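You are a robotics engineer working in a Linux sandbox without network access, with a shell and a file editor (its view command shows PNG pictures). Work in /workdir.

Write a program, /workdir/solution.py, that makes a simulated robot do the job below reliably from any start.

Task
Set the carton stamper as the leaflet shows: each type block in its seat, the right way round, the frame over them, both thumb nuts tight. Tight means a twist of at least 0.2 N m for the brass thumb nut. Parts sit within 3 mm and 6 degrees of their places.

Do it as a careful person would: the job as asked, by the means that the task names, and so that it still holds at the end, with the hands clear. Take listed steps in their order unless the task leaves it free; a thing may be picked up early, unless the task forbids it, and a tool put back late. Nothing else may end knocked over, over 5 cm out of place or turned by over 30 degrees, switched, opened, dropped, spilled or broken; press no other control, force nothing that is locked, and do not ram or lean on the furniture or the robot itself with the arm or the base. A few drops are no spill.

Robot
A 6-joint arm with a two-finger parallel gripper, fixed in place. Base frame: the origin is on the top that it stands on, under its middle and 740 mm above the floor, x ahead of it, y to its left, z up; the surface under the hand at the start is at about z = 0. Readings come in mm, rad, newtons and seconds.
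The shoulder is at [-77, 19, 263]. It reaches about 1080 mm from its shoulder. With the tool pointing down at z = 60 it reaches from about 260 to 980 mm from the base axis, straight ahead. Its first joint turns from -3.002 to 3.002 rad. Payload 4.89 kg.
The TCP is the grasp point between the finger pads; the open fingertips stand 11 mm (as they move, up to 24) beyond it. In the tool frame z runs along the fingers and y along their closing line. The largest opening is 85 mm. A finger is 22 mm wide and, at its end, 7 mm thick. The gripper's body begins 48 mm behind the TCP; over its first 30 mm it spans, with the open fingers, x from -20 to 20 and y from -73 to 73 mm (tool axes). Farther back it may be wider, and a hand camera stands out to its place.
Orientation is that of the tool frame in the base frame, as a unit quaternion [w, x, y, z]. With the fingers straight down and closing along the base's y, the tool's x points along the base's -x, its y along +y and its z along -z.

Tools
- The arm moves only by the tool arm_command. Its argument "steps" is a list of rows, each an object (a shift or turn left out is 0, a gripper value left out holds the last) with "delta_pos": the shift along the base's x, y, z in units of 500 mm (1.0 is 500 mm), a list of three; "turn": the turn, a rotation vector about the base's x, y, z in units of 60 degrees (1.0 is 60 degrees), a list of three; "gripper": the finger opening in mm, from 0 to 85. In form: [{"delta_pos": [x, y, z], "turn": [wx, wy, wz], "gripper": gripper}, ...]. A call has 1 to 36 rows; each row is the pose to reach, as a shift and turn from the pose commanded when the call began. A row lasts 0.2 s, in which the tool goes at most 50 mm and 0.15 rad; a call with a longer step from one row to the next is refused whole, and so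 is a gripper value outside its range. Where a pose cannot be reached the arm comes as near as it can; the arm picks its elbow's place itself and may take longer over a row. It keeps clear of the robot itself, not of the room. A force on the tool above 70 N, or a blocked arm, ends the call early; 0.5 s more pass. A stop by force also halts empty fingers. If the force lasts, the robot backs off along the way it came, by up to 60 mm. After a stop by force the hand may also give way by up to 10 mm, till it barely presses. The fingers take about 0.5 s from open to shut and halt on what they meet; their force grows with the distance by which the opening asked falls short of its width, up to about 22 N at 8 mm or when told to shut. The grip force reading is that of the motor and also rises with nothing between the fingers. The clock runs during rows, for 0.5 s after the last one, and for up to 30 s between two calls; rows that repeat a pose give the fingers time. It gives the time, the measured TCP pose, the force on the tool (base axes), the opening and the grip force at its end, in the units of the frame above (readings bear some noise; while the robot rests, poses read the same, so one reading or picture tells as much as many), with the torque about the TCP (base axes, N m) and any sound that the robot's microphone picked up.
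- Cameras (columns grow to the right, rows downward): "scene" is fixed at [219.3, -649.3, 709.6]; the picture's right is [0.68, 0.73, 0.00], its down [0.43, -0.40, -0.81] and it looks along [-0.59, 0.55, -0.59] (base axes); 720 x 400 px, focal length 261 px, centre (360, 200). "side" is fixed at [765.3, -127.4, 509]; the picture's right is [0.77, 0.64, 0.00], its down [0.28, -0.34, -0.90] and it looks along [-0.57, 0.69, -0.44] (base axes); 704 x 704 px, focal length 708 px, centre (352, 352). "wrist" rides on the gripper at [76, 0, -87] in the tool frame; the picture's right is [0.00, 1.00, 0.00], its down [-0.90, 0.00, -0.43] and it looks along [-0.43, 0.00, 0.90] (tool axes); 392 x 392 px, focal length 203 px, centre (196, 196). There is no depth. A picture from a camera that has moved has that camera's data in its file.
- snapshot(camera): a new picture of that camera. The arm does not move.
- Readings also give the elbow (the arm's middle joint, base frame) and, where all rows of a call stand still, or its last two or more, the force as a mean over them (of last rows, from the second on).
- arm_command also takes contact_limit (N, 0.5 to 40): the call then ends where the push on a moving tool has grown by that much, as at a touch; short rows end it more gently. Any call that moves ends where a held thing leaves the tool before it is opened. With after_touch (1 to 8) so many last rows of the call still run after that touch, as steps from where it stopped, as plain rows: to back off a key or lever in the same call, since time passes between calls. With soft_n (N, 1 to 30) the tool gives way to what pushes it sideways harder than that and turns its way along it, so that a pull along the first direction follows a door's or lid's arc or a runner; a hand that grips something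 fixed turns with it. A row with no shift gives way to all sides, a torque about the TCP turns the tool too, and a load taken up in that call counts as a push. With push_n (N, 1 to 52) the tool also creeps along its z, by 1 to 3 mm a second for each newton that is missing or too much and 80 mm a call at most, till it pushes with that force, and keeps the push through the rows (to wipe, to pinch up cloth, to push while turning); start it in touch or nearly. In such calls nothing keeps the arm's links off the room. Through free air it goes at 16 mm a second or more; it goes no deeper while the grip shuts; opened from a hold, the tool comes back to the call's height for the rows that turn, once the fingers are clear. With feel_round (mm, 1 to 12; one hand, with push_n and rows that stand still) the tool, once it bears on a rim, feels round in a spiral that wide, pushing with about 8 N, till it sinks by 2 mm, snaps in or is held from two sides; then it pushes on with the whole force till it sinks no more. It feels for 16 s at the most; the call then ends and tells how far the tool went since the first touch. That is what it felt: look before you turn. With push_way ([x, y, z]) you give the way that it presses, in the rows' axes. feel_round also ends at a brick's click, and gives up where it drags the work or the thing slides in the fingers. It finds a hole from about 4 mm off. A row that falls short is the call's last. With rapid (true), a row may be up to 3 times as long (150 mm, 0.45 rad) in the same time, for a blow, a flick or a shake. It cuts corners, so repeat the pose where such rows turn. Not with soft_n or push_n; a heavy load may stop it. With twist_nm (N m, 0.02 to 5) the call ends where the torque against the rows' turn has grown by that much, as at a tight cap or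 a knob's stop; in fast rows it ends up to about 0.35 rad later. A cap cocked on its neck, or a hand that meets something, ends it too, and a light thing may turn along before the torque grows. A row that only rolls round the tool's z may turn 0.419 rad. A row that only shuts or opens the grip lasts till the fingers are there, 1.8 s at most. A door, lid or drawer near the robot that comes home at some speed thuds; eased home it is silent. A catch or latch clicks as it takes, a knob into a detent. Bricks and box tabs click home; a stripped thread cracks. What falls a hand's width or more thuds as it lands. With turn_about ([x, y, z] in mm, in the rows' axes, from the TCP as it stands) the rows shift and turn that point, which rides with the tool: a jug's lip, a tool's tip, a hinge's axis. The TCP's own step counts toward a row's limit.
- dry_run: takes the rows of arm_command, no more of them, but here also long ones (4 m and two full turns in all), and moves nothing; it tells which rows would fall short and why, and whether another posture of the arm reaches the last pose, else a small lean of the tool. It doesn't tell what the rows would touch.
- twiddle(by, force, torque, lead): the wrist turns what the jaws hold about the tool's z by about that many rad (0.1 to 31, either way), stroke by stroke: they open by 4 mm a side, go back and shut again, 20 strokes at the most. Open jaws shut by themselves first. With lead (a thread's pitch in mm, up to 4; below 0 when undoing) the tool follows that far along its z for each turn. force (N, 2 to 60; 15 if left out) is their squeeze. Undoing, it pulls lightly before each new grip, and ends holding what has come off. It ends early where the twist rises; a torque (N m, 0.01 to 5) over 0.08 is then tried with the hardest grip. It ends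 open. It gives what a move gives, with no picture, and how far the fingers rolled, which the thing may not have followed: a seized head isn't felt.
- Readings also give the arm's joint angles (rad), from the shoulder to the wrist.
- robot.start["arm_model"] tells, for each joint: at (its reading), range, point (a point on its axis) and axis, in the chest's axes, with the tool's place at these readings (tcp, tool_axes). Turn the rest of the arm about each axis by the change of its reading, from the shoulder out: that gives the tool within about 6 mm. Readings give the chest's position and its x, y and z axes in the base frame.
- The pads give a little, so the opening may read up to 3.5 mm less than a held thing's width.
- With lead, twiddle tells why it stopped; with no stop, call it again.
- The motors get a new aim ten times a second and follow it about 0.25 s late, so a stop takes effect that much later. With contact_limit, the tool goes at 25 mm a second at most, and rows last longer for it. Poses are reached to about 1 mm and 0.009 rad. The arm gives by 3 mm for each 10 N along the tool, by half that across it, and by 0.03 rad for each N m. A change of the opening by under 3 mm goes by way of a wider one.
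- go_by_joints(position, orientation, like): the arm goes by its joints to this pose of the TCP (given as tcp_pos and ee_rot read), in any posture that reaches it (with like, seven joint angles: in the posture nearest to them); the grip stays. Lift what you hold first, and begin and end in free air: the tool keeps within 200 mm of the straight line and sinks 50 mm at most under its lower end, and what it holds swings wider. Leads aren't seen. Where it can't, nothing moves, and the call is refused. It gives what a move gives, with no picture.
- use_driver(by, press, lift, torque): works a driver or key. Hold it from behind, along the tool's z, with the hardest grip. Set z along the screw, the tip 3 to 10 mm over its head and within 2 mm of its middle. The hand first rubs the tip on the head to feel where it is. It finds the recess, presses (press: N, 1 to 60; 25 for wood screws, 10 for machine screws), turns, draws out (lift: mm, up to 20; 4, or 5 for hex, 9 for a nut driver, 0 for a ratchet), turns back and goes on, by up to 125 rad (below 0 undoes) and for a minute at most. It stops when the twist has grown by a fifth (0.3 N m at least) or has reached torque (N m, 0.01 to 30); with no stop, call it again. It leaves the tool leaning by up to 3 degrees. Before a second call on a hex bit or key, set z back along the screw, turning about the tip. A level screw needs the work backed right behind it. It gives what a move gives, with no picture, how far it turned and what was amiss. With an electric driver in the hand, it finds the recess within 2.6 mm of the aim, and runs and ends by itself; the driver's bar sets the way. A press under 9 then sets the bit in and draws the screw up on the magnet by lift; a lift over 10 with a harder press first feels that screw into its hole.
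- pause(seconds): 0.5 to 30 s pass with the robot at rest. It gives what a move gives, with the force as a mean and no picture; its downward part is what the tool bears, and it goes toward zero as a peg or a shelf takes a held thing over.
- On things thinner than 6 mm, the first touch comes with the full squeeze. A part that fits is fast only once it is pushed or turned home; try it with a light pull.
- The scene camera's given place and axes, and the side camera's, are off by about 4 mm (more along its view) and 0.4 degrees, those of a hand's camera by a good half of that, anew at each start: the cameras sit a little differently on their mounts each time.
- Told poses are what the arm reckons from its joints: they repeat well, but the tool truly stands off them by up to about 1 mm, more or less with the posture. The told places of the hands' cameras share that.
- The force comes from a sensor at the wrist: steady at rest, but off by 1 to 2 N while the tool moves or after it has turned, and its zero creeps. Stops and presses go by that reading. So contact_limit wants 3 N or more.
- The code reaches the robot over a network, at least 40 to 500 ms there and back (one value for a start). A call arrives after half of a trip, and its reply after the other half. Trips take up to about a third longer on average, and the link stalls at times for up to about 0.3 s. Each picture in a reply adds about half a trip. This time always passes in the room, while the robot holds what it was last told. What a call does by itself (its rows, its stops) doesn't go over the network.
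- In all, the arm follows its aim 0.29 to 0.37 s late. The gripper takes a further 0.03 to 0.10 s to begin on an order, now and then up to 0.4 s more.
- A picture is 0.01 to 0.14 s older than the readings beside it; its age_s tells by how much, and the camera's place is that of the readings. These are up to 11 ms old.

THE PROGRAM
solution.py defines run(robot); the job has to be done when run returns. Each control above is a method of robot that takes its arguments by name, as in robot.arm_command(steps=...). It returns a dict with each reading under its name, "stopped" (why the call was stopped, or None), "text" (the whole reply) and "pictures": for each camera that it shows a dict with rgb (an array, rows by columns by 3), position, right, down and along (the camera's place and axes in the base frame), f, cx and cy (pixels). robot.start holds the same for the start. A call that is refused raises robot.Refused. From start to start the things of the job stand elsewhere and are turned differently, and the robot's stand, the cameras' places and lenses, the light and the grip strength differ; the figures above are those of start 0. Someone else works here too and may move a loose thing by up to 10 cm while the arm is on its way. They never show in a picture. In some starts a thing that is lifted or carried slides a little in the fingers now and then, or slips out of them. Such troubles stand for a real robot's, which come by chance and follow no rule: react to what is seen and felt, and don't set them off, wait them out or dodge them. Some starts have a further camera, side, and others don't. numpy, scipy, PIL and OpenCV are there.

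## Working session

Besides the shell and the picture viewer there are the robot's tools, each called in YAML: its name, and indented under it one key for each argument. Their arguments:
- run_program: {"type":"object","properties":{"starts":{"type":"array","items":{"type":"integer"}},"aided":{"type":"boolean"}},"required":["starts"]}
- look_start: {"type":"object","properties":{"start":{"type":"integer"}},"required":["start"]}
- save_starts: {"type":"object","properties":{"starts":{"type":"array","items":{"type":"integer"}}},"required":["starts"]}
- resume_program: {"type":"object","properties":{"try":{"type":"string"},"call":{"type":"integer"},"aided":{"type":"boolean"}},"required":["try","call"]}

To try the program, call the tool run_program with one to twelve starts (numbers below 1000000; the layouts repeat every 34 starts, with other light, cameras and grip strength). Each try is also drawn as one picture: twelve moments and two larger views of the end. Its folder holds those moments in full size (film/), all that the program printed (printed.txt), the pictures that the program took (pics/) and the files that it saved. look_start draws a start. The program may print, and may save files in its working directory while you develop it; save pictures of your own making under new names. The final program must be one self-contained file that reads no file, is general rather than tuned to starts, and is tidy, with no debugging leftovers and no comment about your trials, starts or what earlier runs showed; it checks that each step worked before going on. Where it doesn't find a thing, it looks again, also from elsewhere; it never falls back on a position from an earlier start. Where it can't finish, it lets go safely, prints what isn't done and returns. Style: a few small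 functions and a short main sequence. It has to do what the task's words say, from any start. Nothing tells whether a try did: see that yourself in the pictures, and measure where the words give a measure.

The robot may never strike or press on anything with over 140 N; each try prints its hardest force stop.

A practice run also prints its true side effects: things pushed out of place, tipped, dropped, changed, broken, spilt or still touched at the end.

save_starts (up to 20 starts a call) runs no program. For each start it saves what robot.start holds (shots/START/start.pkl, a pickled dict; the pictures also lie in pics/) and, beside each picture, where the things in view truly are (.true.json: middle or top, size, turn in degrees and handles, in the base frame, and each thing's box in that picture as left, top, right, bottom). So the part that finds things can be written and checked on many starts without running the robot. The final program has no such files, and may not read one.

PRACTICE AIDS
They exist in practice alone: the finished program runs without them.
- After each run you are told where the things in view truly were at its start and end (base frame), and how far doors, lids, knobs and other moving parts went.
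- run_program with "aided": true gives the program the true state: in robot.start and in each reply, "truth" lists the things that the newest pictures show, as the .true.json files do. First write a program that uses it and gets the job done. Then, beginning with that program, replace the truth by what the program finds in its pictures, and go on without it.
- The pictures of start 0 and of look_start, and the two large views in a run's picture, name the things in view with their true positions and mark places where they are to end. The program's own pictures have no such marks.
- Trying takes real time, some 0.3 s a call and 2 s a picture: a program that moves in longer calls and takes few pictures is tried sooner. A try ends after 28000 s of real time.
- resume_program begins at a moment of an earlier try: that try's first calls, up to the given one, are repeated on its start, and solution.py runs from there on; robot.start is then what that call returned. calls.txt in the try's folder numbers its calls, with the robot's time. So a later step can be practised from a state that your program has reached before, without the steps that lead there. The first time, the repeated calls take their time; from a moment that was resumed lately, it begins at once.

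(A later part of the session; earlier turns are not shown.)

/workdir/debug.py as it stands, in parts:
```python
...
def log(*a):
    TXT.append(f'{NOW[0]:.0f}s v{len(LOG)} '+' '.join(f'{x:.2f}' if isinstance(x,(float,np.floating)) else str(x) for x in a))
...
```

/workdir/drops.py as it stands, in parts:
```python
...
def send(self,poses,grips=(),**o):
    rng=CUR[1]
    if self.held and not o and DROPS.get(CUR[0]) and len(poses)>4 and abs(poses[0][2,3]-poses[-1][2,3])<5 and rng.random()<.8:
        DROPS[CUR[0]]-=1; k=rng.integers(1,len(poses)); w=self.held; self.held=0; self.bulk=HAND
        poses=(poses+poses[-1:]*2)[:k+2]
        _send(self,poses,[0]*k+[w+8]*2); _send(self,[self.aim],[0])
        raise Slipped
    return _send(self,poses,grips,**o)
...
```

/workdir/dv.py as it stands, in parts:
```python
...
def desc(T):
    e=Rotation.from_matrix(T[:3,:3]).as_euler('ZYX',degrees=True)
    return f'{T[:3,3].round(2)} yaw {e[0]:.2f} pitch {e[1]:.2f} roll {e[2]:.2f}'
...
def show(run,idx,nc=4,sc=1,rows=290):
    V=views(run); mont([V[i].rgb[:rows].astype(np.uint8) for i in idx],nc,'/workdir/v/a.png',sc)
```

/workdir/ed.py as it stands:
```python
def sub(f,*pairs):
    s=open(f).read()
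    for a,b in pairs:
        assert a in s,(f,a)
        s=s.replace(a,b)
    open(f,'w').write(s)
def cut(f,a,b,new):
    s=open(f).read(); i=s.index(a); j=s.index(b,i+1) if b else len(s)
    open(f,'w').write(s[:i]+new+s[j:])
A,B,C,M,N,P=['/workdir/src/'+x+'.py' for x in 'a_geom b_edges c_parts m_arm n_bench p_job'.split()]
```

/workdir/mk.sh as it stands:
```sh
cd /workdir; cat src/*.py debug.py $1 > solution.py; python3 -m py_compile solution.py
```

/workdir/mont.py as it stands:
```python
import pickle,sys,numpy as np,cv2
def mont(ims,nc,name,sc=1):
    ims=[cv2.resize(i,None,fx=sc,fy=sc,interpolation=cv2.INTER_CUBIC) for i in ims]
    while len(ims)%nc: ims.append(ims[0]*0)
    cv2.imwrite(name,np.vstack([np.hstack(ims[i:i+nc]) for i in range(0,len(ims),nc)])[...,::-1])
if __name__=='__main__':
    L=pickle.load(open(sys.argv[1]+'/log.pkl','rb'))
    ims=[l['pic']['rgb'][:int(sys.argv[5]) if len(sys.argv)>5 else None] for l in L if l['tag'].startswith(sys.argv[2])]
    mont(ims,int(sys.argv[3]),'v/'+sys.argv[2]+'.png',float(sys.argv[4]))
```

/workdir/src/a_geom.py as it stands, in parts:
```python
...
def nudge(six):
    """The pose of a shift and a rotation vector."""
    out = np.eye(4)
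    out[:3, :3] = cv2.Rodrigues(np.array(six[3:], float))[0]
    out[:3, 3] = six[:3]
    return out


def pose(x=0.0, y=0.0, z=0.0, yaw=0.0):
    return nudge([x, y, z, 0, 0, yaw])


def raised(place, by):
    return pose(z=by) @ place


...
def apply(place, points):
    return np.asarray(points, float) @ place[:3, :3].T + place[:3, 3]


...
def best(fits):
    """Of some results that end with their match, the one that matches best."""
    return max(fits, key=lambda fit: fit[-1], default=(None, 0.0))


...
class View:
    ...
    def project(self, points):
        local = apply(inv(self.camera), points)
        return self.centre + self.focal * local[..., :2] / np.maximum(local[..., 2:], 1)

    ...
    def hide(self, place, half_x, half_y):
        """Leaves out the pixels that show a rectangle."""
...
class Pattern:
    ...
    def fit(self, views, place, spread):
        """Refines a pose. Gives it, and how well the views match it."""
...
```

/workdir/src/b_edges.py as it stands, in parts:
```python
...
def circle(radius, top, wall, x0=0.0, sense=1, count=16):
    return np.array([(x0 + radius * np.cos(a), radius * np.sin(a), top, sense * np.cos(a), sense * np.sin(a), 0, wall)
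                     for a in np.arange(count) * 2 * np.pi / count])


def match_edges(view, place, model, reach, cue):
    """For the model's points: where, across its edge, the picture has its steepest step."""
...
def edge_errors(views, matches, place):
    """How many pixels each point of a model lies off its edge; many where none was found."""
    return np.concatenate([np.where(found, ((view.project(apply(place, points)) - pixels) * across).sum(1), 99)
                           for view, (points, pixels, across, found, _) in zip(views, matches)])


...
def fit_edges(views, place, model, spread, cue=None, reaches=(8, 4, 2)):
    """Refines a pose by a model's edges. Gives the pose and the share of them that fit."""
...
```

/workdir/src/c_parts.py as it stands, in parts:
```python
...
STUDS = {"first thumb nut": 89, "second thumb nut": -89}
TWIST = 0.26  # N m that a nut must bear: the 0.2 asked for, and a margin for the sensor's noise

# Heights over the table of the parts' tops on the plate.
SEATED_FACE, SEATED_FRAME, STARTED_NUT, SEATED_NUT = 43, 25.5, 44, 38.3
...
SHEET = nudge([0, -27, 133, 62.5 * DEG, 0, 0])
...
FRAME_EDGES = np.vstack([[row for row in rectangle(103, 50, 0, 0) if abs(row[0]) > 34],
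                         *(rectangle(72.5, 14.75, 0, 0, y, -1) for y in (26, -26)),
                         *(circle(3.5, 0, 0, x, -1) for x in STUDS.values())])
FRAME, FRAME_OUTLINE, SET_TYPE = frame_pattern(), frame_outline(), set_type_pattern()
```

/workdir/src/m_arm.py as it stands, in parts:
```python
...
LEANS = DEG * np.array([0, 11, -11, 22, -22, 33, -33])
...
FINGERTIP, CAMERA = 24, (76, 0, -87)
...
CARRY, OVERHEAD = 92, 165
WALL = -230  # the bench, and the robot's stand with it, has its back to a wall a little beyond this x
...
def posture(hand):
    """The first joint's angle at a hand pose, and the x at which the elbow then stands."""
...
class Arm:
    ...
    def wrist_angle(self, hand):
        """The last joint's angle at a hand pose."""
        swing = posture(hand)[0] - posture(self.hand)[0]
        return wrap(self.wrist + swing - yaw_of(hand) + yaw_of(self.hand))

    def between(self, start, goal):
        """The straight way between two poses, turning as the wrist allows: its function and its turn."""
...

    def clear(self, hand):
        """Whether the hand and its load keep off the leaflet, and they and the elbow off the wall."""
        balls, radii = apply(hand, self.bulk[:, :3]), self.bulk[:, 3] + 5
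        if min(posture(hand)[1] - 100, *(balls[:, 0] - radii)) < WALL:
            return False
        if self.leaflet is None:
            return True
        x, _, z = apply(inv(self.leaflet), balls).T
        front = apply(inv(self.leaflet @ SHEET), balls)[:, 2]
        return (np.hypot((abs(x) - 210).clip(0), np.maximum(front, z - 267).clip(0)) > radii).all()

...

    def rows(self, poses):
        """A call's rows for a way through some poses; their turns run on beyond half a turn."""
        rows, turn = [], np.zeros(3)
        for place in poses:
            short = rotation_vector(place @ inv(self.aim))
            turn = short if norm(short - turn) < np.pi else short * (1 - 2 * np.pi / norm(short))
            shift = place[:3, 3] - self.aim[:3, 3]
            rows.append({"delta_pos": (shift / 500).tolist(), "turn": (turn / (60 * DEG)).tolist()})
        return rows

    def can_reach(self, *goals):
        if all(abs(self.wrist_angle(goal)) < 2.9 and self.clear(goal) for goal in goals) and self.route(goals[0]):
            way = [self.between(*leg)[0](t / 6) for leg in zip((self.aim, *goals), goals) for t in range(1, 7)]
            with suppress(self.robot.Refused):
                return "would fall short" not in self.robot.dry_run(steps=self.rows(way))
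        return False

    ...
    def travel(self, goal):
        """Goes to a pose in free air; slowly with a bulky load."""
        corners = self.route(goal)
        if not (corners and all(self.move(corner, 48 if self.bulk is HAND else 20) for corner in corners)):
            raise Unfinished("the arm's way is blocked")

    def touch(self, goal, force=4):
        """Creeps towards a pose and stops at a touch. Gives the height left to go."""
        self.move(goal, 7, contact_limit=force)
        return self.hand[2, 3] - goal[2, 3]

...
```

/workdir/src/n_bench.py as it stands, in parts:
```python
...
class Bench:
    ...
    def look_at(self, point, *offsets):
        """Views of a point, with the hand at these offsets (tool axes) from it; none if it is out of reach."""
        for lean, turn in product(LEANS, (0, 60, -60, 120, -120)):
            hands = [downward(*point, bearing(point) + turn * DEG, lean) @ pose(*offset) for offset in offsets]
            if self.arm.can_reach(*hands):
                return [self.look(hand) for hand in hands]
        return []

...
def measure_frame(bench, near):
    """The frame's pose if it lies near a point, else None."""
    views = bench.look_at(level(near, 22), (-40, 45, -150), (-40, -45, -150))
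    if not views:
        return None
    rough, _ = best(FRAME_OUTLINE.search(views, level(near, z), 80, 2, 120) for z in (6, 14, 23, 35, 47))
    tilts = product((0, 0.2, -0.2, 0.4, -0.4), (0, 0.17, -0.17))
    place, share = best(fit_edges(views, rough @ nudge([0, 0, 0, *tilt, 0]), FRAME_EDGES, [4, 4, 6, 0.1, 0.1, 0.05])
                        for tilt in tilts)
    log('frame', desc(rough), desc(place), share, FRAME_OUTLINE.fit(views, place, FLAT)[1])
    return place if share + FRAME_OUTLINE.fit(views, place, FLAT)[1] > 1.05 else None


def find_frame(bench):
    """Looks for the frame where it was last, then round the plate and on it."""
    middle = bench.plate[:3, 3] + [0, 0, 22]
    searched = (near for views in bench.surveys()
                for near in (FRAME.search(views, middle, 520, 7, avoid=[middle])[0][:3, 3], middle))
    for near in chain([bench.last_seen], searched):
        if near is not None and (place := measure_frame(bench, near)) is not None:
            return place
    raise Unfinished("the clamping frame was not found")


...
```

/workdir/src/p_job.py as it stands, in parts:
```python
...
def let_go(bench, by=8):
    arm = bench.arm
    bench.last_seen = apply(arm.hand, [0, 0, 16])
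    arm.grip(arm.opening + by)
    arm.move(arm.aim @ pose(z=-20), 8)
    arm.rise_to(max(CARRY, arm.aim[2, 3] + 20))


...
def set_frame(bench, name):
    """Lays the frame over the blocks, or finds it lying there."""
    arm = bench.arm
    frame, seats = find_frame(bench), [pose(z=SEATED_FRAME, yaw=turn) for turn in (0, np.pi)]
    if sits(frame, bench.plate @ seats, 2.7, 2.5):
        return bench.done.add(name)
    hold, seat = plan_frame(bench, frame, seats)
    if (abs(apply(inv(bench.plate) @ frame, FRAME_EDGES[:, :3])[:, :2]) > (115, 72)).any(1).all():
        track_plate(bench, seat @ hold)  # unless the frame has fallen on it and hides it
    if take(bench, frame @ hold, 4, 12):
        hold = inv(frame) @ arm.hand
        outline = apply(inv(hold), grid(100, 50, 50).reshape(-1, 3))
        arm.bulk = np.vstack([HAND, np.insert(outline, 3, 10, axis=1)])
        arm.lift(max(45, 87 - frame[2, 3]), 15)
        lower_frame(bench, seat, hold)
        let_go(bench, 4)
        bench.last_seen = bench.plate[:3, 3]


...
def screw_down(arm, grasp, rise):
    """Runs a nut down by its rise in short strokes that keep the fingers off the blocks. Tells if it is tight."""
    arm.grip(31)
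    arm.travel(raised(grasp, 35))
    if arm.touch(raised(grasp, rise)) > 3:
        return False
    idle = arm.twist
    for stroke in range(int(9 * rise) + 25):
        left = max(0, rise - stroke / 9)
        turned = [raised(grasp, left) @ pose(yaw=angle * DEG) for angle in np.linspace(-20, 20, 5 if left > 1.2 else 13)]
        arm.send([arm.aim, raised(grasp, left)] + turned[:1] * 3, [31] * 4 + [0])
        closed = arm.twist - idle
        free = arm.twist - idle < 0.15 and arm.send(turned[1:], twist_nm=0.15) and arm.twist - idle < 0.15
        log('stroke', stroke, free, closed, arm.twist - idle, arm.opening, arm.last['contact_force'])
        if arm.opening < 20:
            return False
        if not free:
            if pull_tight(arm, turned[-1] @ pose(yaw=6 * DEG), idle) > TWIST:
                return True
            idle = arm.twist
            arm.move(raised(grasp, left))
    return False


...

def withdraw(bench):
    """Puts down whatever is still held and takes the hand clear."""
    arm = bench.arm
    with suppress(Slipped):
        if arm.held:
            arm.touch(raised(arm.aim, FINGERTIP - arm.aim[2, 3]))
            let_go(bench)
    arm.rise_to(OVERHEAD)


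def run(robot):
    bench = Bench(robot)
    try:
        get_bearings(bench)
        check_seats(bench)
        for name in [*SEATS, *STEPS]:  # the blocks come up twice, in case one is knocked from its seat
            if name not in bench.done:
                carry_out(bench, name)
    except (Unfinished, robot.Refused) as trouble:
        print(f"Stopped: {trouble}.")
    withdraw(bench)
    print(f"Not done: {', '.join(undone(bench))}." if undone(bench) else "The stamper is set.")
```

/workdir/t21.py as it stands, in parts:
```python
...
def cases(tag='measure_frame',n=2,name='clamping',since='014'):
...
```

```bash
cd /workdir && for r in 031_start3 032_start4; do grep -vE 'check|stroke|pull' runs/$r/log.txt | tr -s ' '| cut -c1-150; done
```

```text
972s v7 plate? [151.8 208.8 7.9] y89.1 p0.0 r0.0 0.16 -0.32
992s v12 plate? [185.6 435.8 -0.8] y156.4 p0.0 r0.0 0.79 0.80
1049s v23 plate [0.2 0. 0. ] y0.0 p0.0 r0.0 0.79
1049s v23 -- frame
1078s v29 frame [159.9 212.4 14. ] y-90.0 p0.0 r0.0 [162.1 210.4 22.6] y-90.0 p0.1 r-0.2 0.94 0.69
1089s v30 plate [-0.1 -0.2 0. ] y-0.0 p0.0 r0.0 0.74
1113s v31 frame in hand [ 0.4 0.9 -0.9] y0.5 p7.3 r1.3 0.88
1116s v32 frame in hand [ 0.5 0.6 -0.5] y-0.2 p0.1 r-0.4 0.85
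1120s v32 frame left 5.84
1125s v32 -- frame
1134s v34 frame [183.1 438.6 23. ] y156.0 p0.0 r0.0 [183.6 438.5 25.2] y156.8 p-2.0 r-1.2 0.80 0.69
1134s v34 -- first thumb nut
1142s v35 nut above [355.1 161.6 25. ] y0.0 p0.0 r0.0 0.94 [356.1 161.6 25. ] y160.0 p0.0 r0.0 0.57
1151s v38 nut [355.5 161.6 13.7] y-0.9 p-0.8 r1.0 0.96 under [355.6 161.6 13. ] y0.9 p-1.6 r0.7 -1.21
1167s v39 !! slipped first thumb nut [262.2 321.1 91.9] y-77.6 p-0.2 r180.0
1167s v39 -- first thumb nut
1172s v40 nut above [272.2 296.1 25. ] y0.0 p0.0 r0.0 0.76 [275.2 296.1 25. ] y-150.0 p0.0 r0.0 0.58
1180s v43 nut [272.1 293.3 22.1] y-2.0 p-2.0 r0.5 0.97 under [272.2 293.3 21.6] y1.5 p-2.0 r0.4 -2.09
1197s v45 plate [-0. 0.8 0. ] y0.3 p0.0 r0.0 0.82
1202s v45 inserted [-0.3 -0.3 -0.9] y-0.2 p-0.0 r0.2
1207s v45 -- first thumb nut
1212s v46 nut above [102.3 472.6 25. ] y0.0 p0.0 r0.0 0.83 [107.3 473.6 25. ] y180.0 p0.0 r0.0 0.63
1221s v49 nut [101.2 473.7 44.5] y-1.3 p0.5 r0.1 0.97 under [101.2 473.6 43.9] y-0.0 p0.4 r1.5 -2.29
1227s v50 plate [-0. 0.1 0. ] y0.1 p0.0 r0.0 0.83
1476s v50 borne 0.30
1487s v52 plate [-2.4 0.7 0. ] y0.3 p0.0 r0.0 0.23
1487s v52 plate by type [0.2 0.7 0. ] y0.0 p0.0 r0.0 0.93
1491s v53 nut above [100.6 471.4 25. ] y0.0 p0.0 r0.0 0.92 [105.6 471.4 25. ] y180.0 p0.0 r0.0 0.62
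1500s v56 nut [100.1 471.9 38.5] y-5.4 p0.2 r0.5 0.97 under [100.2 471.9 37.9] y-1.6 p-0.1 r0.9 -2.14
1500s v56 nut done True [0.2 0.6 0.2] y-157.8 p0.0 r0.0
1500s v56 -- second thumb nut
1531s v62 nut above [314.3 259.2 25. ] y0.0 p0.0 r0.0 0.93 [314.3 259.2 25. ] y160.0 p0.0 r0.0 0.59
1540s v65 nut [314. 258.7 10. ] y-1.6 p-0.7 r-0.1 0.93 under [314. 258.6 9.4] y-1.7 p-1.1 r0.0 2.51
1589s v71 !! slipped second thumb nut [329.9 364.9 92. ] y-99.9 p-23.7 r180.0
1589s v71 -- second thumb nut
1594s v72 nut above [335.9 379.9 25. ] y0.0 p0.0 r0.0 0.92 [335.9 378.9 25. ] y110.0 p0.0 r0.0 0.59
1603s v75 nut [336. 380.3 10.1] y0.5 p-1.4 r0.2 0.93 under [336. 380.3 9.5] y1.3 p-0.8 r0.2 2.36
1653s v80 !! set aside [342.3 509. 26.7] y-32.6 p30.1 r-179.6 179.19
1658s v80 -- second thumb nut
1665s v81 nut above [326.6 522.4 25. ] y0.0 p0.0 r0.0 0.42 [329.6 521.4 25. ] y150.0 p0.0 r0.0 0.87
1674s v84 nut [331.6 519.6 17.9] y8.1 p38.9 r23.2 0.65 under [331.2 519.8 17.7] y6.3 p36.6 r21.8 -2.15
1722s v89 !! set aside [365.1 387.5 26.5] y-41.9 p29.9 r179.7 90.00
1727s v89 -- second thumb nut
1734s v90 nut above [349.1 400.8 25. ] y0.0 p0.0 r0.0 0.94 [352.1 400.8 25. ] y180.0 p0.0 r0.0 0.59
1743s v93 nut [348.9 401. 13.8] y3.1 p-2.1 r-0.1 0.96 under [349. 401. 13.1] y-0.1 p-1.7 r0.6 -1.48
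1758s v95 plate [0.9 0.5 0. ] y0.2 p0.0 r0.0 0.54
1764s v95 feel from [-0.3 -0.1 -3. ] y-0.1 p-0.1 r0.3
1769s v95 inserted [-0.3 -0.2 -0.9] y0.0 p-0.1 r-0.2
1773s v95 -- second thumb nut
1779s v96 nut above [264.3 401.1 25. ] y0.0 p0.0 r0.0 0.83 [269.3 401.1 25. ] y180.0 p0.0 r0.0 0.62
1788s v99 nut [264. 401.5 44.9] y3.3 p-0.5 r-0.5 0.96 under [264.1 401.5 44.3] y-1.0 p-0.5 r-0.0 -1.69
1794s v100 plate [-0.3 -0.1 0. ] y-0.1 p0.0 r0.0 0.57
1815s v100 borne 0.02
1830s v100 borne 0.01
1845s v100 borne 0.01
1860s v100 borne 0.02
1883s v100 borne 0.01
1906s v100 borne 0.02
1926s v100 borne 0.00
1942s v100 borne 0.01
1960s v100 borne 0.02
1979s v100 borne 0.01
1996s v100 borne -0.01
2011s v100 borne -0.02
2027s v100 borne 0.01
2040s v100 borne 0.00
2055s v100 borne 0.01
2069s v100 borne 0.02
2087s v100 borne 0.06
2117s v100 borne 0.02
2134s v100 borne 0.01
2149s v100 borne 0.02
2167s v100 borne 0.01
2182s v100 borne 0.01
2201s v100 borne 0.00
2226s v100 borne -0.01
2248s v100 borne 0.04
2264s v100 borne -0.02
2281s v100 borne -0.02
2306s v100 borne 0.01
2323s v100 borne 0.00
2343s v100 borne 0.00
2357s v100 borne 0.03
2373s v100 borne 0.01
2393s v100 borne 0.02
2409s v100 borne 0.02
2429s v100 borne 0.00
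2464s v100 borne 0.27
2477s v102 plate [0.7 0.3 0. ] y-0.2 p0.0 r0.0 0.24
2477s v102 plate by type [-0.6 0.3 0. ] y-0.6 p0.0 r0.0 0.93
2480s v103 nut above [264.4 400.7 25. ] y0.0 p0.0 r0.0 0.89 [268.4 400.7 25. ] y180.0 p0.0 r0.0 0.62
2489s v106 nut [264. 401.2 38.5] y4.8 p-0.6 r-0.6 0.97 under [264. 401.2 37.9] y0.6 p-0.7 r-0.2 -1.78
2489s v106 nut done True [-0.3 -0.8 0.2] y-155.8 p0.0 r0.0
1591s v6 plate? [147. 202. 7.1] y87.9 p0.0 r0.0 0.32 -0.27
1605s v10 plate? [214.9 457.2 0.8] y-85.6 p0.0 r0.0 0.79 -0.75
1661s v21 plate [0.1 0.1 0. ] y0.0 p0.0 r0.0 0.61
1661s v21 -- frame
1694s v28 frame [217.7 453.1 14. ] y-87.0 p0.0 r0.0 [220.5 453.6 18.1] y-84.8 p-1.4 r4.6 0.41 0.37
1729s v35 frame [154.7 196.1 14. ] y-90.0 p0.0 r0.0 [158.4 195.6 22.7] y-92.1 p0.2 r-0.3 0.83 0.55
1737s v36 plate [-0.2 -0.1 0. ] y-0.1 p0.0 r0.0 0.72
1757s v36 !! slipped frame [265.8 450.6 113.7] y-87.2 p-11.1 r-179.6
1757s v36 -- frame
1763s v38 frame [215.8 416.6 47. ] y-84.0 p0.0 r0.0 [216.9 414.3 46.8] y-83.7 p2.6 r1.2 0.92 0.84
1785s v39 frame in hand [-0.3 0.7 -4.9] y-0.3 p1.8 r-1.0 0.61
1787s v40 frame in hand [ 0.1 -0.2 3.5] y-0.3 p-2.2 r0.7 0.64
1791s v40 frame left 18.38
1792s v41 frame in hand [-0.3 0.1 -4.5] y-0.0 p-0.9 r0.6 0.76
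1796s v41 frame left 1.33
1801s v41 -- frame
1810s v43 frame [215.9 452.9 23. ] y-87.0 p0.0 r0.0 [217.9 454.5 22.6] y-85.8 p1.4 r-0.7 0.57 0.55
1828s v43 !! not taken 14.17 15.70
1831s v43 -- frame
1841s v45 frame [216.7 453.1 23. ] y-87.0 p0.0 r0.0 [218.1 453. 25.9] y-85.8 p0.2 r-0.1 0.59 0.61
1841s v45 -- first thumb nut
1872s v51 nut above [344.9 262.9 25. ] y0.0 p0.0 r0.0 0.95 [346.9 262.9 25. ] y-170.0 p0.0 r0.0 0.57
1881s v54 nut [344.7 262.5 13.5] y1.7 p-1.8 r0.8 0.96 under [344.7 262.6 12.8] y-0.8 p-2.5 r1.3 -1.46
1895s v55 !! slipped first thumb nut [289.4 338.2 91.6] y-118.0 p-0.2 r-179.9
1895s v55 -- first thumb nut
1898s v56 nut above [312.4 315.2 25. ] y0.0 p0.0 r0.0 0.12 [314.4 313.2 25. ] y50.0 p0.0 r0.0 0.32
1925s v62 nut above [317.9 299.9 25. ] y0.0 p0.0 r0.0 0.94 [320.9 299.9 25. ] y180.0 p0.0 r0.0 0.60
1935s v65 nut [317.8 299.1 13.7] y-3.2 p-1.1 r1.3 0.96 under [317.9 299.1 12.9] y0.8 p-1.8 r1.5 -1.37
1950s v66 STOP stopped in row 10: the held thing left the tool; the commanded pose is now the measured one
1950s v66 !! slipped first thumb nut [219.1 436.9 91.5] y-86.3 p-0.3 r-179.8
1950s v66 -- first thumb nut
1953s v67 nut above [194.1 411.9 25. ] y0.0 p0.0 r0.0 0.00 [194.1 411.9 25. ] y0.0 p0.0 r0.0 0.00
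1982s v73 nut above [341.9 359.9 25. ] y0.0 p0.0 r0.0 0.92 [342.9 359.9 25. ] y160.0 p0.0 r0.0 0.59
1990s v76 nut [342.3 360.2 10.1] y-4.4 p-2.1 r1.1 0.94 under [342.3 360.2 9.5] y-0.8 p-1.8 r0.6 2.45
2047s v82 !! set aside [ 91.6 457.8 27. ] y-10.4 p29.9 r179.6 178.15
2051s v82 -- first thumb nut
2058s v83 nut above [ 71.7 461.1 25. ] y0.0 p0.0 r0.0 0.45 [ 74.7 461.1 25. ] y170.0 p0.0 r0.0 0.91
2066s v86 nut [ 77. 461.1 17.2] y-0.8 p42.8 r2.2 0.64 under [ 76.6 461.2 17.1] y1.3 p39.9 r3.3 -2.55
2107s v91 !! set aside [376.9 453.2 33.2] y-39.1 p30.0 r179.9 90.00
2112s v91 -- first thumb nut
2118s v92 nut above [375.7 454.2 25. ] y0.0 p0.0 r0.0 0.95 [377.7 455.2 25. ] y-160.0 p0.0 r0.0 0.58
2126s v95 nut [376. 454.4 13.7] y0.1 p-1.2 r1.5 0.96 under [376.1 454.4 12.9] y1.2 p-1.3 r2.3 -1.55
2140s v97 plate [ 0. -0.1 0. ] y-0.0 p0.0 r0.0 0.50
2140s v97 plate by type [ 0.4 -0.2 0. ] y-0.3 p0.0 r0.0 0.96
2146s v97 feel from [-0.2 -0.4 -7. ] y-0.3 p0.1 r-0.1
2150s v97 inserted [ 0.4 1.5 -1. ] y0.2 p-0.2 r-0.1
2154s v97 -- first thumb nut
2157s v98 nut above [210.4 541.2 25. ] y0.0 p0.0 r0.0 0.85 [215.4 540.2 25. ] y160.0 p0.0 r0.0 0.58
2165s v101 nut [210.9 541.5 44.6] y0.9 p-1.4 r1.5 0.96 under [210.9 541.6 43.9] y1.8 p-1.1 r2.3 -1.73
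2170s v102 plate [-0.5 0.5 0. ] y0.4 p0.0 r0.0 0.56
2399s v102 borne 0.29
2408s v104 plate [-0.6 0. 0. ] y0.2 p0.0 r0.0 0.31
2408s v104 plate by type [0.3 0.2 0. ] y0.2 p0.0 r0.0 0.94
2411s v105 nut above [210.3 541.8 25. ] y0.0 p0.0 r0.0 0.93 [215.3 541.8 25. ] y180.0 p0.0 r0.0 0.59
2420s v108 nut [210.4 541.8 38.4] y-0.9 p-0.5 r1.7 0.97 under [210.4 541.8 37.8] y-5.7 p-0.6 r2.4 -1.80
2420s v108 nut done True [ 0. -0.1 0.1] y-95.5 p0.0 r0.0
2420s v108 -- second thumb nut
2424s v109 nut above [ 81.4 477.1 25. ] y0.0 p0.0 r0.0 0.03 [ 81.4 474.1 25. ] y0.0 p0.0 r0.0 0.05
2429s v110 nut above [400.4 308.1 25. ] y0.0 p0.0 r0.0 0.96 [401.4 308.1 25. ] y160.0 p0.0 r0.0 0.57
2437s v113 nut [400.5 308.6 13.8] y0.8 p-2.0 r0.9 0.95 under [400.5 308.6 13.1] y3.9 p-2.4 r1.6 -1.40
2450s v114 STOP stopped in row 8: the held thing left the tool; the commanded pose is now the measured one
2457s v114 !! slipped second thumb nut [219. 437.3 91.9] y-85.5 p-0.2 r180.0
2457s v114 -- second thumb nut
2460s v115 nut above [194. 412.3 25. ] y0.0 p0.0 r0.0 0.00 [194. 412.3 25. ] y0.0 p0.0 r0.0 0.00
2490s v121 nut above [390.4 315.1 25. ] y0.0 p0.0 r0.0 0.96 [390.4 315.1 25. ] y-160.0 p0.0 r0.0 0.57
2498s v124 nut [390. 315. 13.5] y-0.5 p-1.4 r1.5 0.96 under [390.1 315. 12.8] y0.0 p-1.9 r2.0 -1.33
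2513s v126 plate [ 0. -0.2 0. ] y-0.1 p0.0 r0.0 0.52
2518s v126 feel from [ 0.8 -0.7 -5.9] y0.0 p0.2 r-0.1
2525s v126 inserted [0.4 0.2 0.4] y-0.3 p0.1 r0.2
2529s v126 -- second thumb nut
2533s v127 nut above [225.4 364.9 25. ] y0.0 p0.0 r0.0 0.83 [230.4 364.9 25. ] y180.0 p0.0 r0.0 0.65
2541s v130 nut [224.9 364.3 44.4] y1.9 p-0.8 r1.1 0.95 under [224.9 364.3 43.7] y0.2 p-0.7 r1.9 -1.76
2546s v131 plate [-0.2 -0.1 0. ] y0.1 p0.0 r0.0 0.55
2784s v131 borne 0.30
2793s v133 plate [-1.3 -0.3 0. ] y0.3 p0.0 r0.0 0.21
2793s v133 plate by type [-0.3 -0. 0. ] y0.1 p0.0 r0.0 0.94
2797s v134 nut above [225.9 364. 25. ] y0.0 p0.0 r0.0 0.92 [229.9 364. 25. ] y180.0 p0.0 r0.0 0.64
2805s v137 nut [225.2 363.8 38.3] y-3.4 p-0.5 r1.7 0.96 under [225.2 363.9 37.6] y-0.1 p-0.3 r2.1 -1.79
2805s v137 nut done True [-0.2 -0.3 0. ] y-94.5 p0.0 r0.0
```

```bash
cd /workdir && grep -E 'stroke|pull' runs/031_start3/log.txt | tr -s ' ' | awk 'NR<8 || (NR>48 && NR<110)' | cut -c1-100; grep -E 'stroke|pull' runs/031_start3/log.txt | tail -22
```

```text
1238s v50 stroke 0 True -0.02 0.04 26.00 [-0.3, 2.5, -0.5]
1243s v50 stroke 1 True -0.01 0.05 25.50 [0.8, 3.0, -0.5]
1247s v50 stroke 2 True -0.02 0.03 24.10 [-0.5, 0.4, 2.8]
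1252s v50 stroke 3 True -0.02 0.04 24.10 [0.0, 3.1, 0.2]
1256s v50 stroke 4 True 0.02 0.04 24.10 [0.1, 3.9, 0.4]
1261s v50 stroke 5 True 0.02 0.05 24.10 [-0.3, -0.1, 2.5]
1265s v50 stroke 6 True -0.01 0.04 24.10 [0.2, 0.5, -0.5]
1463s v50 stroke 48 False 0.00 -0.13 24.10 [-0.2, -0.7, 0.8]
1464s v50 pull 0.15 24.10
1465s v50 pull 0.13 24.10
1466s v50 pull 0.18 24.10
1467s v50 pull 0.19 24.10
1468s v50 pull 0.16 24.10
1470s v50 pull 0.22 24.10
1471s v50 pull 0.27 24.10
1472s v50 pull 0.27 24.40
1473s v50 pull 0.22 24.40
1474s v50 pull 0.33 24.40
1805s v100 stroke 0 False -0.06 0.13 26.00 [0.3, 0.3, 0.1]
1806s v100 pull 0.19 26.00
1807s v100 pull 0.19 26.00
1808s v100 pull 0.19 26.00
1809s v100 pull 0.20 26.00
1810s v100 pull 0.20 26.00
1812s v100 pull 0.19 26.00
1813s v100 pull 0.20 26.00
1821s v100 stroke 1 False -0.17 -0.04 26.00 [0.2, -0.1, -0.6]
1822s v100 pull 0.02 26.00
1823s v100 pull 0.02 26.00
1824s v100 pull 0.01 26.00
1826s v100 pull 0.03 26.00
1827s v100 pull 0.02 26.00
1828s v100 pull 0.03 26.00
1829s v100 pull 0.03 26.00
1837s v100 stroke 2 False -0.16 -0.05 26.00 [0.1, -0.3, -0.9]
1838s v100 pull 0.00 26.00
1839s v100 pull 0.00 26.00
1840s v100 pull 0.01 26.00
1841s v100 pull 0.00 26.00
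1842s v100 pull 0.02 26.00
1843s v100 pull 0.01 26.00
1852s v100 stroke 3 False -0.17 -0.03 26.00 [0.3, 0.5, -0.4]
1853s v100 pull -0.02 26.00
1854s v100 pull 0.00 26.00
1855s v100 pull -0.01 26.00
1856s v100 pull 0.00 26.00
1857s v100 pull 0.00 26.00
1858s v100 pull 0.02 26.00
1866s v100 stroke 4 True -0.16 -0.01 26.00 [-0.2, 0.1, -0.6]
1871s v100 stroke 5 False -0.20 -0.08 26.00 [-0.2, -0.1, 0.1]
1872s v100 pull -0.03 26.00
1873s v100 pull -0.03 26.00
1874s v100 pull -0.01 26.00
1875s v100 pull -0.02 26.00
1876s v100 pull -0.01 26.00
1877s v100 pull -0.02 26.00
1878s v100 pull -0.01 26.00
1880s v100 pull 0.00 26.00
1881s v100 pull 0.01 26.00
1882s v100 pull 0.00 26.00
1889s v100 stroke 6 True -0.15 0.00 26.00 [-0.1, -0.1, -0.4]
1894s v100 stroke 7 False -0.18 -0.05 26.00 [-0.1, -0.3, -0.1]
1895s v100 pull -0.03 26.00
1896s v100 pull -0.01 26.00
1897s v100 pull -0.01 26.00
1898s v100 pull 0.00 26.00
1899s v100 pull 0.00 26.00
1900s v100 pull -0.01 26.00
2426s v100   pull 0.01 24.10
2427s v100   pull 0.02 24.10
2435s v100 stroke 46 True -0.16 -0.02 24.10 [0.1, -0.4, 0.0]
2439s v100 stroke 47 True -0.18 -0.02 24.10 [0.4, 0.0, -0.2]
2444s v100 stroke 48 False -0.18 -0.19 24.10 [-0.4, -0.2, 0.0]
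2445s v100   pull 0.01 24.10
2446s v100   pull 0.01 24.10
2447s v100   pull 0.01 24.10
2448s v100   pull 0.05 24.10
2449s v100   pull 0.07 24.10
2450s v100   pull 0.07 24.10
2452s v100   pull 0.10 24.10
2453s v100   pull 0.12 24.10
2454s v100   pull 0.12 24.10
2455s v100   pull 0.17 24.10
2456s v100   pull 0.20 24.10
2457s v100   pull 0.18 24.40
2458s v100   pull 0.25 24.40
2459s v100   pull 0.24 24.40
2460s v100   pull 0.21 24.40
2462s v100   pull 0.27 24.40
2463s v100   pull 0.27 24.40
```

```bash
cd /workdir && cat > t23.py <<'E'
from t21 import *
class B:
    def __init__(s,V): s.V=V
    def look_at(s,*a): return s.V
import dv
dv.log=lambda *a: print('   ',a[2],round(a[3],2),round(a[4],2))
ims=[]
for r,i,V,t in cases(since='032')[-2:-1]:
    near=(apply(V[0].hand,[40,-45,150])+apply(V[1].hand,[40,45,150]))/2
    print(r,i,t,end=''); p=measure_frame(B(V),near)
    for v in V:
        im=cv2.resize(v.rgb.astype(np.uint8),None,fx=2.6,fy=2.6,interpolation=cv2.INTER_CUBIC)
        m=match_edges(v,p,FRAME_EDGES,2,None); e=edge_errors([v],[m],p)
        for q,k in zip(v.project(apply(p,m[0])),e): cv2.circle(im,tuple(int(x) for x in (q+.5)*2.6),1,(0,255,0) if abs(k)<1 else (255,0,0),-1)
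        ims.append(im[:650,150:900])
mont(ims,2,'/workdir/v/a.png',1)
E
python3 t23.py
```

```text
032_start4 41 ([218.0, 453.0, 30.0], 94.0, 0)    [217.89 454.59  22.68] yaw -85.77 pitch 1.35 roll -0.80 0.58 0.55
```

View /workdir/v/a.png

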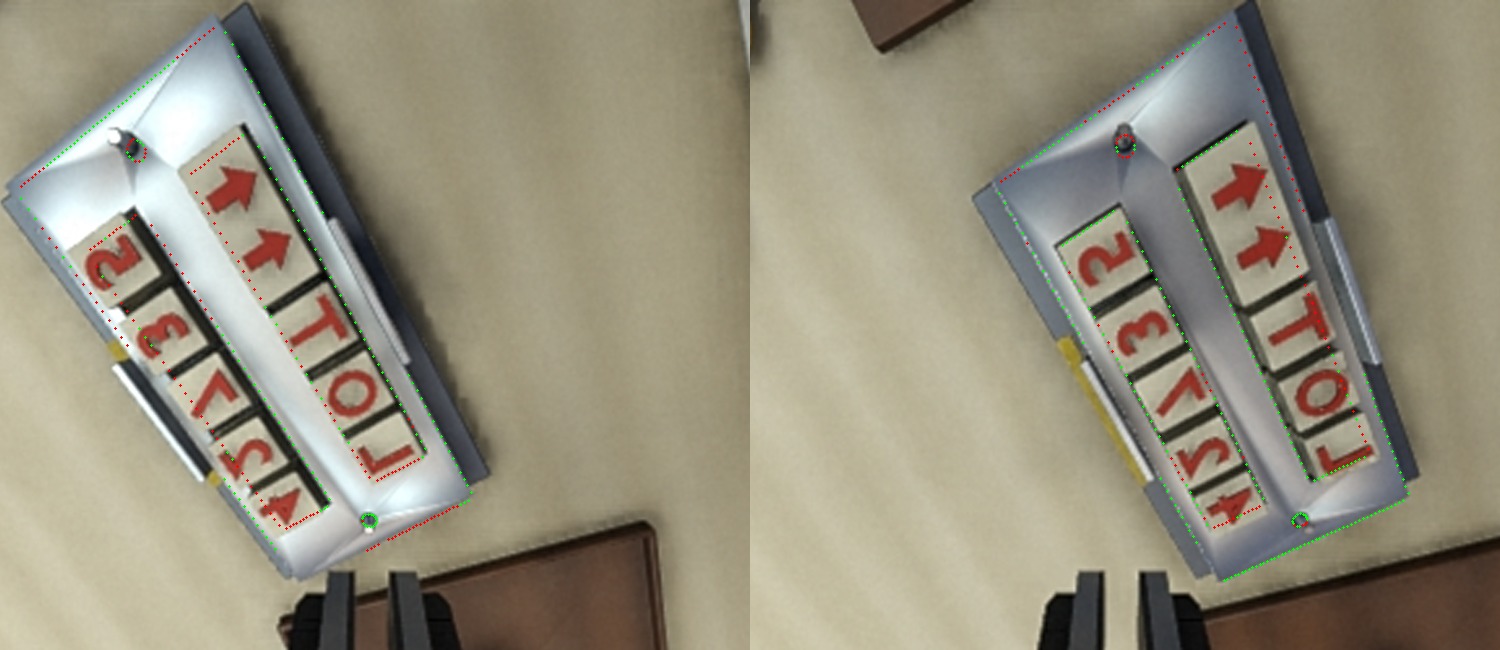

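```bash
cd /workdir && python3 - <<'E'
from ed import *
cut(N,'    tilts = product((0, 0.2','def find_frame','''    tilts = product((0, 0.2, -0.2, 0.4, -0.4), (0, 0.17, -0.17))
    starts = [raised(bench.plate, SEATED_FRAME)] + [rough @ nudge([0, 0, 0, *tilt, 0]) for tilt in tilts]
    fits = [fit_edges(views, start, FRAME_EDGES, [4, 4, 6, 0.1, 0.1, 0.05]) for start in starts]
    place, match = best((place, share + FRAME_OUTLINE.fit(views, place, [0.2, 0.2, 0, 0, 0, 0])[1]) for place, share in fits)
    log('frame', desc(rough), desc(place), match)
    return place if match > 1 else None


''')
sub(P,('bench.plate @ seats, 2.7, 2.5','bench.plate @ seats, 3.5, 3.5'),
('''        closed = arm.twist - idle
        free = arm.twist - idle < 0.15 and arm.send(turned[1:], twist_nm=0.15) and arm.twist - idle < 0.15
        log('stroke', stroke, free, closed,''','''        spare = idle + SNUG - arm.twist
        free = spare > 0.03 and arm.send(turned[1:], twist_nm=spare) and arm.twist < idle + SNUG
        log('stroke', stroke, free, spare,'''))
sub(C,("margin for the sensor's noise\n","margin for the sensor's noise\nSNUG = 0.15  # N m at which a nut may have met the frame\n"))
E
cat > t22.py <<'E'
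from t21 import *
class B:
    def __init__(s,V): s.V=V; s.plate=V[0].l['plate']
    def look_at(s,*a): return s.V
import dv
dv.log=lambda *a: print('   ',a[2],round(a[3],2))
for r,i,V,t in cases():
    near=(apply(V[0].hand,[40,-45,150])+apply(V[1].hand,[40,45,150]))/2
    if norm(near-V[0].l['plate'][:3,3])<70: print(r,i,t,end=''); measure_frame(B(V),near)
E
time python3 t22.py | tr -s ' '
```

```text
014_start1 96 ([206.0, 448.0, 30.0], -14.0, 0) [207.07 447.88 25.4 ] yaw -14.27 pitch 0.39 roll -0.15 1.34
015_start0 113 ([234.0, 474.0, 30.0], -18.0, 0) [234.99 474.28 25.26] yaw -17.93 pitch 0.99 roll 0.12 1.31
015_start22 100 ([172.0, 446.0, 30.0], -143.0, 0) [171.52 446.43 24.78] yaw 36.78 pitch 0.66 roll -0.52 1.32
015_start24 91 ([245.0, 457.0, 30.0], -36.0, 0) [245.8 456.81 25.84] yaw 144.18 pitch -1.08 roll -0.21 1.36
015_start33 87 ([140.0, 493.0, 30.0], 135.0, 0) [139.51 492.51 25.67] yaw 135.35 pitch -0.50 roll 0.19 1.44
017_start24 89 ([245.0, 457.0, 30.0], 144.0, 0) [245.97 456.75 25.52] yaw 144.21 pitch -1.06 roll -0.37 1.45
017_start6 92 ([372.0, 432.0, 30.0], 22.0, 0) [371.44 431.35 25.49] yaw 21.92 pitch -0.51 roll 0.40 1.3
030_start4 22 ([158.0, 195.0, 27.0], 88.0, 0) [219.25 451.33 13.91] yaw -86.81 pitch 1.38 roll -6.16 0.76
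030_start4 25 ([158.0, 195.0, 27.0], 88.0, 0) [219.02 454.2 19.25] yaw -85.19 pitch 2.61 roll 19.05 0.68
030_start4 28 ([158.0, 195.0, 27.0], 88.0, 0) [217.46 452.19 15.05] yaw 94.02 pitch -1.64 roll 1.12 0.89
030_start4 30 ([158.0, 195.0, 27.0], 88.0, 0) [219.56 451.23 14.13] yaw -86.91 pitch 1.59 roll -5.91 0.74
030_start4 33 ([158.0, 195.0, 27.0], 88.0, 0) [221.15 454.17 16.85] yaw -86.00 pitch -1.29 roll 1.16 0.81
030_start4 35 ([158.0, 195.0, 27.0], 88.0, 0) [220.5 454.17 18.49] yaw 95.12 pitch 2.14 roll 0.92 0.73
030_start4 45 ([209.0, 373.0, 48.0], 94.0, 12) [209.05 374.5 44.5 ] yaw -85.96 pitch 11.97 roll 1.18 1.63
030_start4 55 ([218.0, 422.0, 48.0], 95.0, 2) [218.81 422.66 44.97] yaw -85.11 pitch 2.49 roll -0.38 1.77
030_start4 62 ([218.0, 422.0, 48.0], 95.0, 2) [218.54 422.52 44.39] yaw -85.07 pitch 2.64 roll -0.30 1.71
030_start4 69 ([218.0, 422.0, 48.0], 95.0, 2) [218.73 422.65 44.41] yaw -85.07 pitch 2.54 roll -0.44 1.7
031_start3 32 ([183.0, 438.0, 30.0], 157.0, 0) [183.46 438.62 24.86] yaw 156.80 pitch -1.61 roll -0.08 1.47
032_start4 26 ([158.0, 195.0, 27.0], 88.0, 0) [219.63 451.14 14.1 ] yaw -86.82 pitch 1.58 roll -5.58 0.77
032_start4 36 ([216.0, 414.0, 50.0], 96.0, 3) [216.88 414.31 46.86] yaw -83.67 pitch 2.57 roll 1.14 1.75
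032_start4 41 ([218.0, 453.0, 30.0], 94.0, 0) [217.89 454.59 22.68] yaw -85.77 pitch 1.35 roll -0.80 1.11
032_start4 43 ([218.0, 453.0, 30.0], 94.0, 0) [218.15 453.06 25.93] yaw -85.77 pitch 0.21 roll -0.14 1.15
real	1m51.283s
user	3m3.838s
sys	0m3.011s
```

```bash
cd /workdir && python3 - <<'E'
from ed import *
sub(N,('''    tilts = product((0, 0.2''','''    for view, y in product(views, (26, -26)):
        view.hide(bench.plate @ pose(0, y, SEATED_FACE), 69, 12.5)
    tilts = product((0, 0.2'''))
E
time python3 t22.py | tr -s ' '
```

```text
014_start1 96 ([206.0, 448.0, 30.0], -14.0, 0) [206.75 447.97 24.29] yaw 165.75 pitch -0.77 roll -0.21 1.49
015_start0 113 ([234.0, 474.0, 30.0], -18.0, 0) [234.4 474.28 25.14] yaw -17.90 pitch 0.42 roll -0.18 1.52
015_start22 100 ([172.0, 446.0, 30.0], -143.0, 0) [171.63 446.52 24.69] yaw 36.79 pitch 0.85 roll -0.36 1.66
015_start24 91 ([245.0, 457.0, 30.0], -36.0, 0) [245.54 456.95 25.81] yaw 144.16 pitch -0.85 roll -0.03 1.49
015_start33 87 ([140.0, 493.0, 30.0], 135.0, 0) [139.54 492.49 25.54] yaw 135.35 pitch -0.58 roll 0.26 1.66
017_start24 89 ([245.0, 457.0, 30.0], 144.0, 0) [245.77 456.92 25.43] yaw 144.24 pitch -0.86 roll -0.17 1.64
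017_start6 92 ([372.0, 432.0, 30.0], 22.0, 0) [371.52 431.44 23.92] yaw 21.93 pitch 0.53 roll 0.46 1.48
030_start4 22 ([158.0, 195.0, 27.0], 88.0, 0) [216.9 452.72 12.8 ] yaw -86.94 pitch -4.40 roll -17.73 0.86
030_start4 25 ([158.0, 195.0, 27.0], 88.0, 0) [216.14 451.03 9.13] yaw -87.64 pitch 6.99 roll 10.70 0.8
030_start4 28 ([158.0, 195.0, 27.0], 88.0, 0) [216.85 451.27 14.17] yaw 95.84 pitch -1.66 roll -0.74 0.96
030_start4 30 ([158.0, 195.0, 27.0], 88.0, 0) [217.02 452.25 9.06] yaw -85.08 pitch -8.97 roll 23.93 0.78
030_start4 33 ([158.0, 195.0, 27.0], 88.0, 0) [215.92 451.97 8.1 ] yaw -87.04 pitch 6.15 roll 6.55 0.83
030_start4 35 ([158.0, 195.0, 27.0], 88.0, 0) [216.97 452.45 12.16] yaw -87.14 pitch -4.36 roll -18.60 0.8
030_start4 45 ([209.0, 373.0, 48.0], 94.0, 12) [209.02 374.45 44.72] yaw -85.83 pitch 12.04 roll 0.68 1.72
030_start4 55 ([218.0, 422.0, 48.0], 95.0, 2) [218.75 422.56 44.86] yaw -85.15 pitch 2.56 roll -0.45 1.76
030_start4 62 ([218.0, 422.0, 48.0], 95.0, 2) [218.51 422.3 44.26] yaw -85.07 pitch 2.83 roll -0.31 1.71
030_start4 69 ([218.0, 422.0, 48.0], 95.0, 2) [218.7 422.46 44.22] yaw -85.06 pitch 2.71 roll -0.45 1.68
031_start3 32 ([183.0, 438.0, 30.0], 157.0, 0) [183.12 438.72 24.78] yaw 156.78 pitch -1.25 roll -0.07 1.61
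032_start4 26 ([158.0, 195.0, 27.0], 88.0, 0) [216.98 452.68 13.24] yaw -87.44 pitch -4.86 roll -19.07 0.81
032_start4 36 ([216.0, 414.0, 50.0], 96.0, 3) [216.83 414.13 46.67] yaw -83.69 pitch 2.72 roll 1.25 1.76
032_start4 41 ([218.0, 453.0, 30.0], 94.0, 0) [217.84 454.62 23.23] yaw -85.78 pitch 0.87 roll -0.75 1.17
032_start4 43 ([218.0, 453.0, 30.0], 94.0, 0) [218.21 452.88 25.77] yaw 94.24 pitch -0.42 roll 0.19 1.45
real	1m55.913s
user	3m12.834s
sys	0m2.640s
```

```bash
cd /workdir && python3 - <<'E'
from ed import *
sub(N,('match > 1 else None','match > 1.1 else None'),
('''        for lean, turn in product(LEANS, (0, 60, -60, 120, -120)):
''','''        for lean, turn in product(LEANS, np.array([0, 60, -60, 120, -120]) + 15 * (self.surveyed % 3 - 1)):
'''))
cut(M,'    def clear','    def rows','''    def room(self, hand):
        """By how much the hand and its load keep off the leaflet, and they and the elbow off the wall."""
        balls = apply(hand, self.bulk[:, :3])
        gaps = balls[:, 0] - WALL
        if self.leaflet is not None:
            x, _, z = apply(inv(self.leaflet), balls).T
            front = apply(inv(self.leaflet @ SHEET), balls)[:, 2]
            gaps = np.minimum(gaps, np.hypot((abs(x) - 210).clip(0), np.maximum(front, z - 267).clip(0)))
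        return min(posture(hand)[1] - 100 - WALL, *(gaps - self.bulk[:, 3] - 5))

    def route(self, goal):
        """The corners of a clear way to a pose: up, across and down; if need be higher, or turning at the end."""
        lowest, least = min(OVERHEAD, max(self.aim[2, 3], goal[2, 3])), np.clip(self.room(self.aim) - 1, -12, 0)
        for height in (lowest, lowest + 60, lowest + 150, 380):
            start, end = (raised(place, max(0, height - place[2, 3])) for place in (self.aim, goal))
            for via in (end, pose(*(end - start)[:3, 3]) @ start):
                way = chain(*(map(self.between(*leg)[0], np.linspace(0, 1, 25)) for leg in ((start, via), (via, end))))
                if abs(self.wrist_angle(via)) < 2.97 and all(self.room(place) > least for place in way):
                    return start, via, end, goal
        return None

''')
sub(M,('and self.clear(goal) for','and self.room(goal) > 0 for'))
cut(P,'def withdraw','def run(','''def withdraw(bench):
    """Puts down whatever is still held and takes the hand clear."""
    arm = bench.arm
    if arm.held:
        with suppress(Slipped, arm.robot.Refused):
            arm.touch(raised(arm.aim, FINGERTIP - arm.aim[2, 3]))
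            let_go(bench)
    with suppress(Unfinished, arm.robot.Refused):
        arm.travel(raised(arm.aim, 100))


''')
E
sh mk.sh
```

```text
(no output)
```

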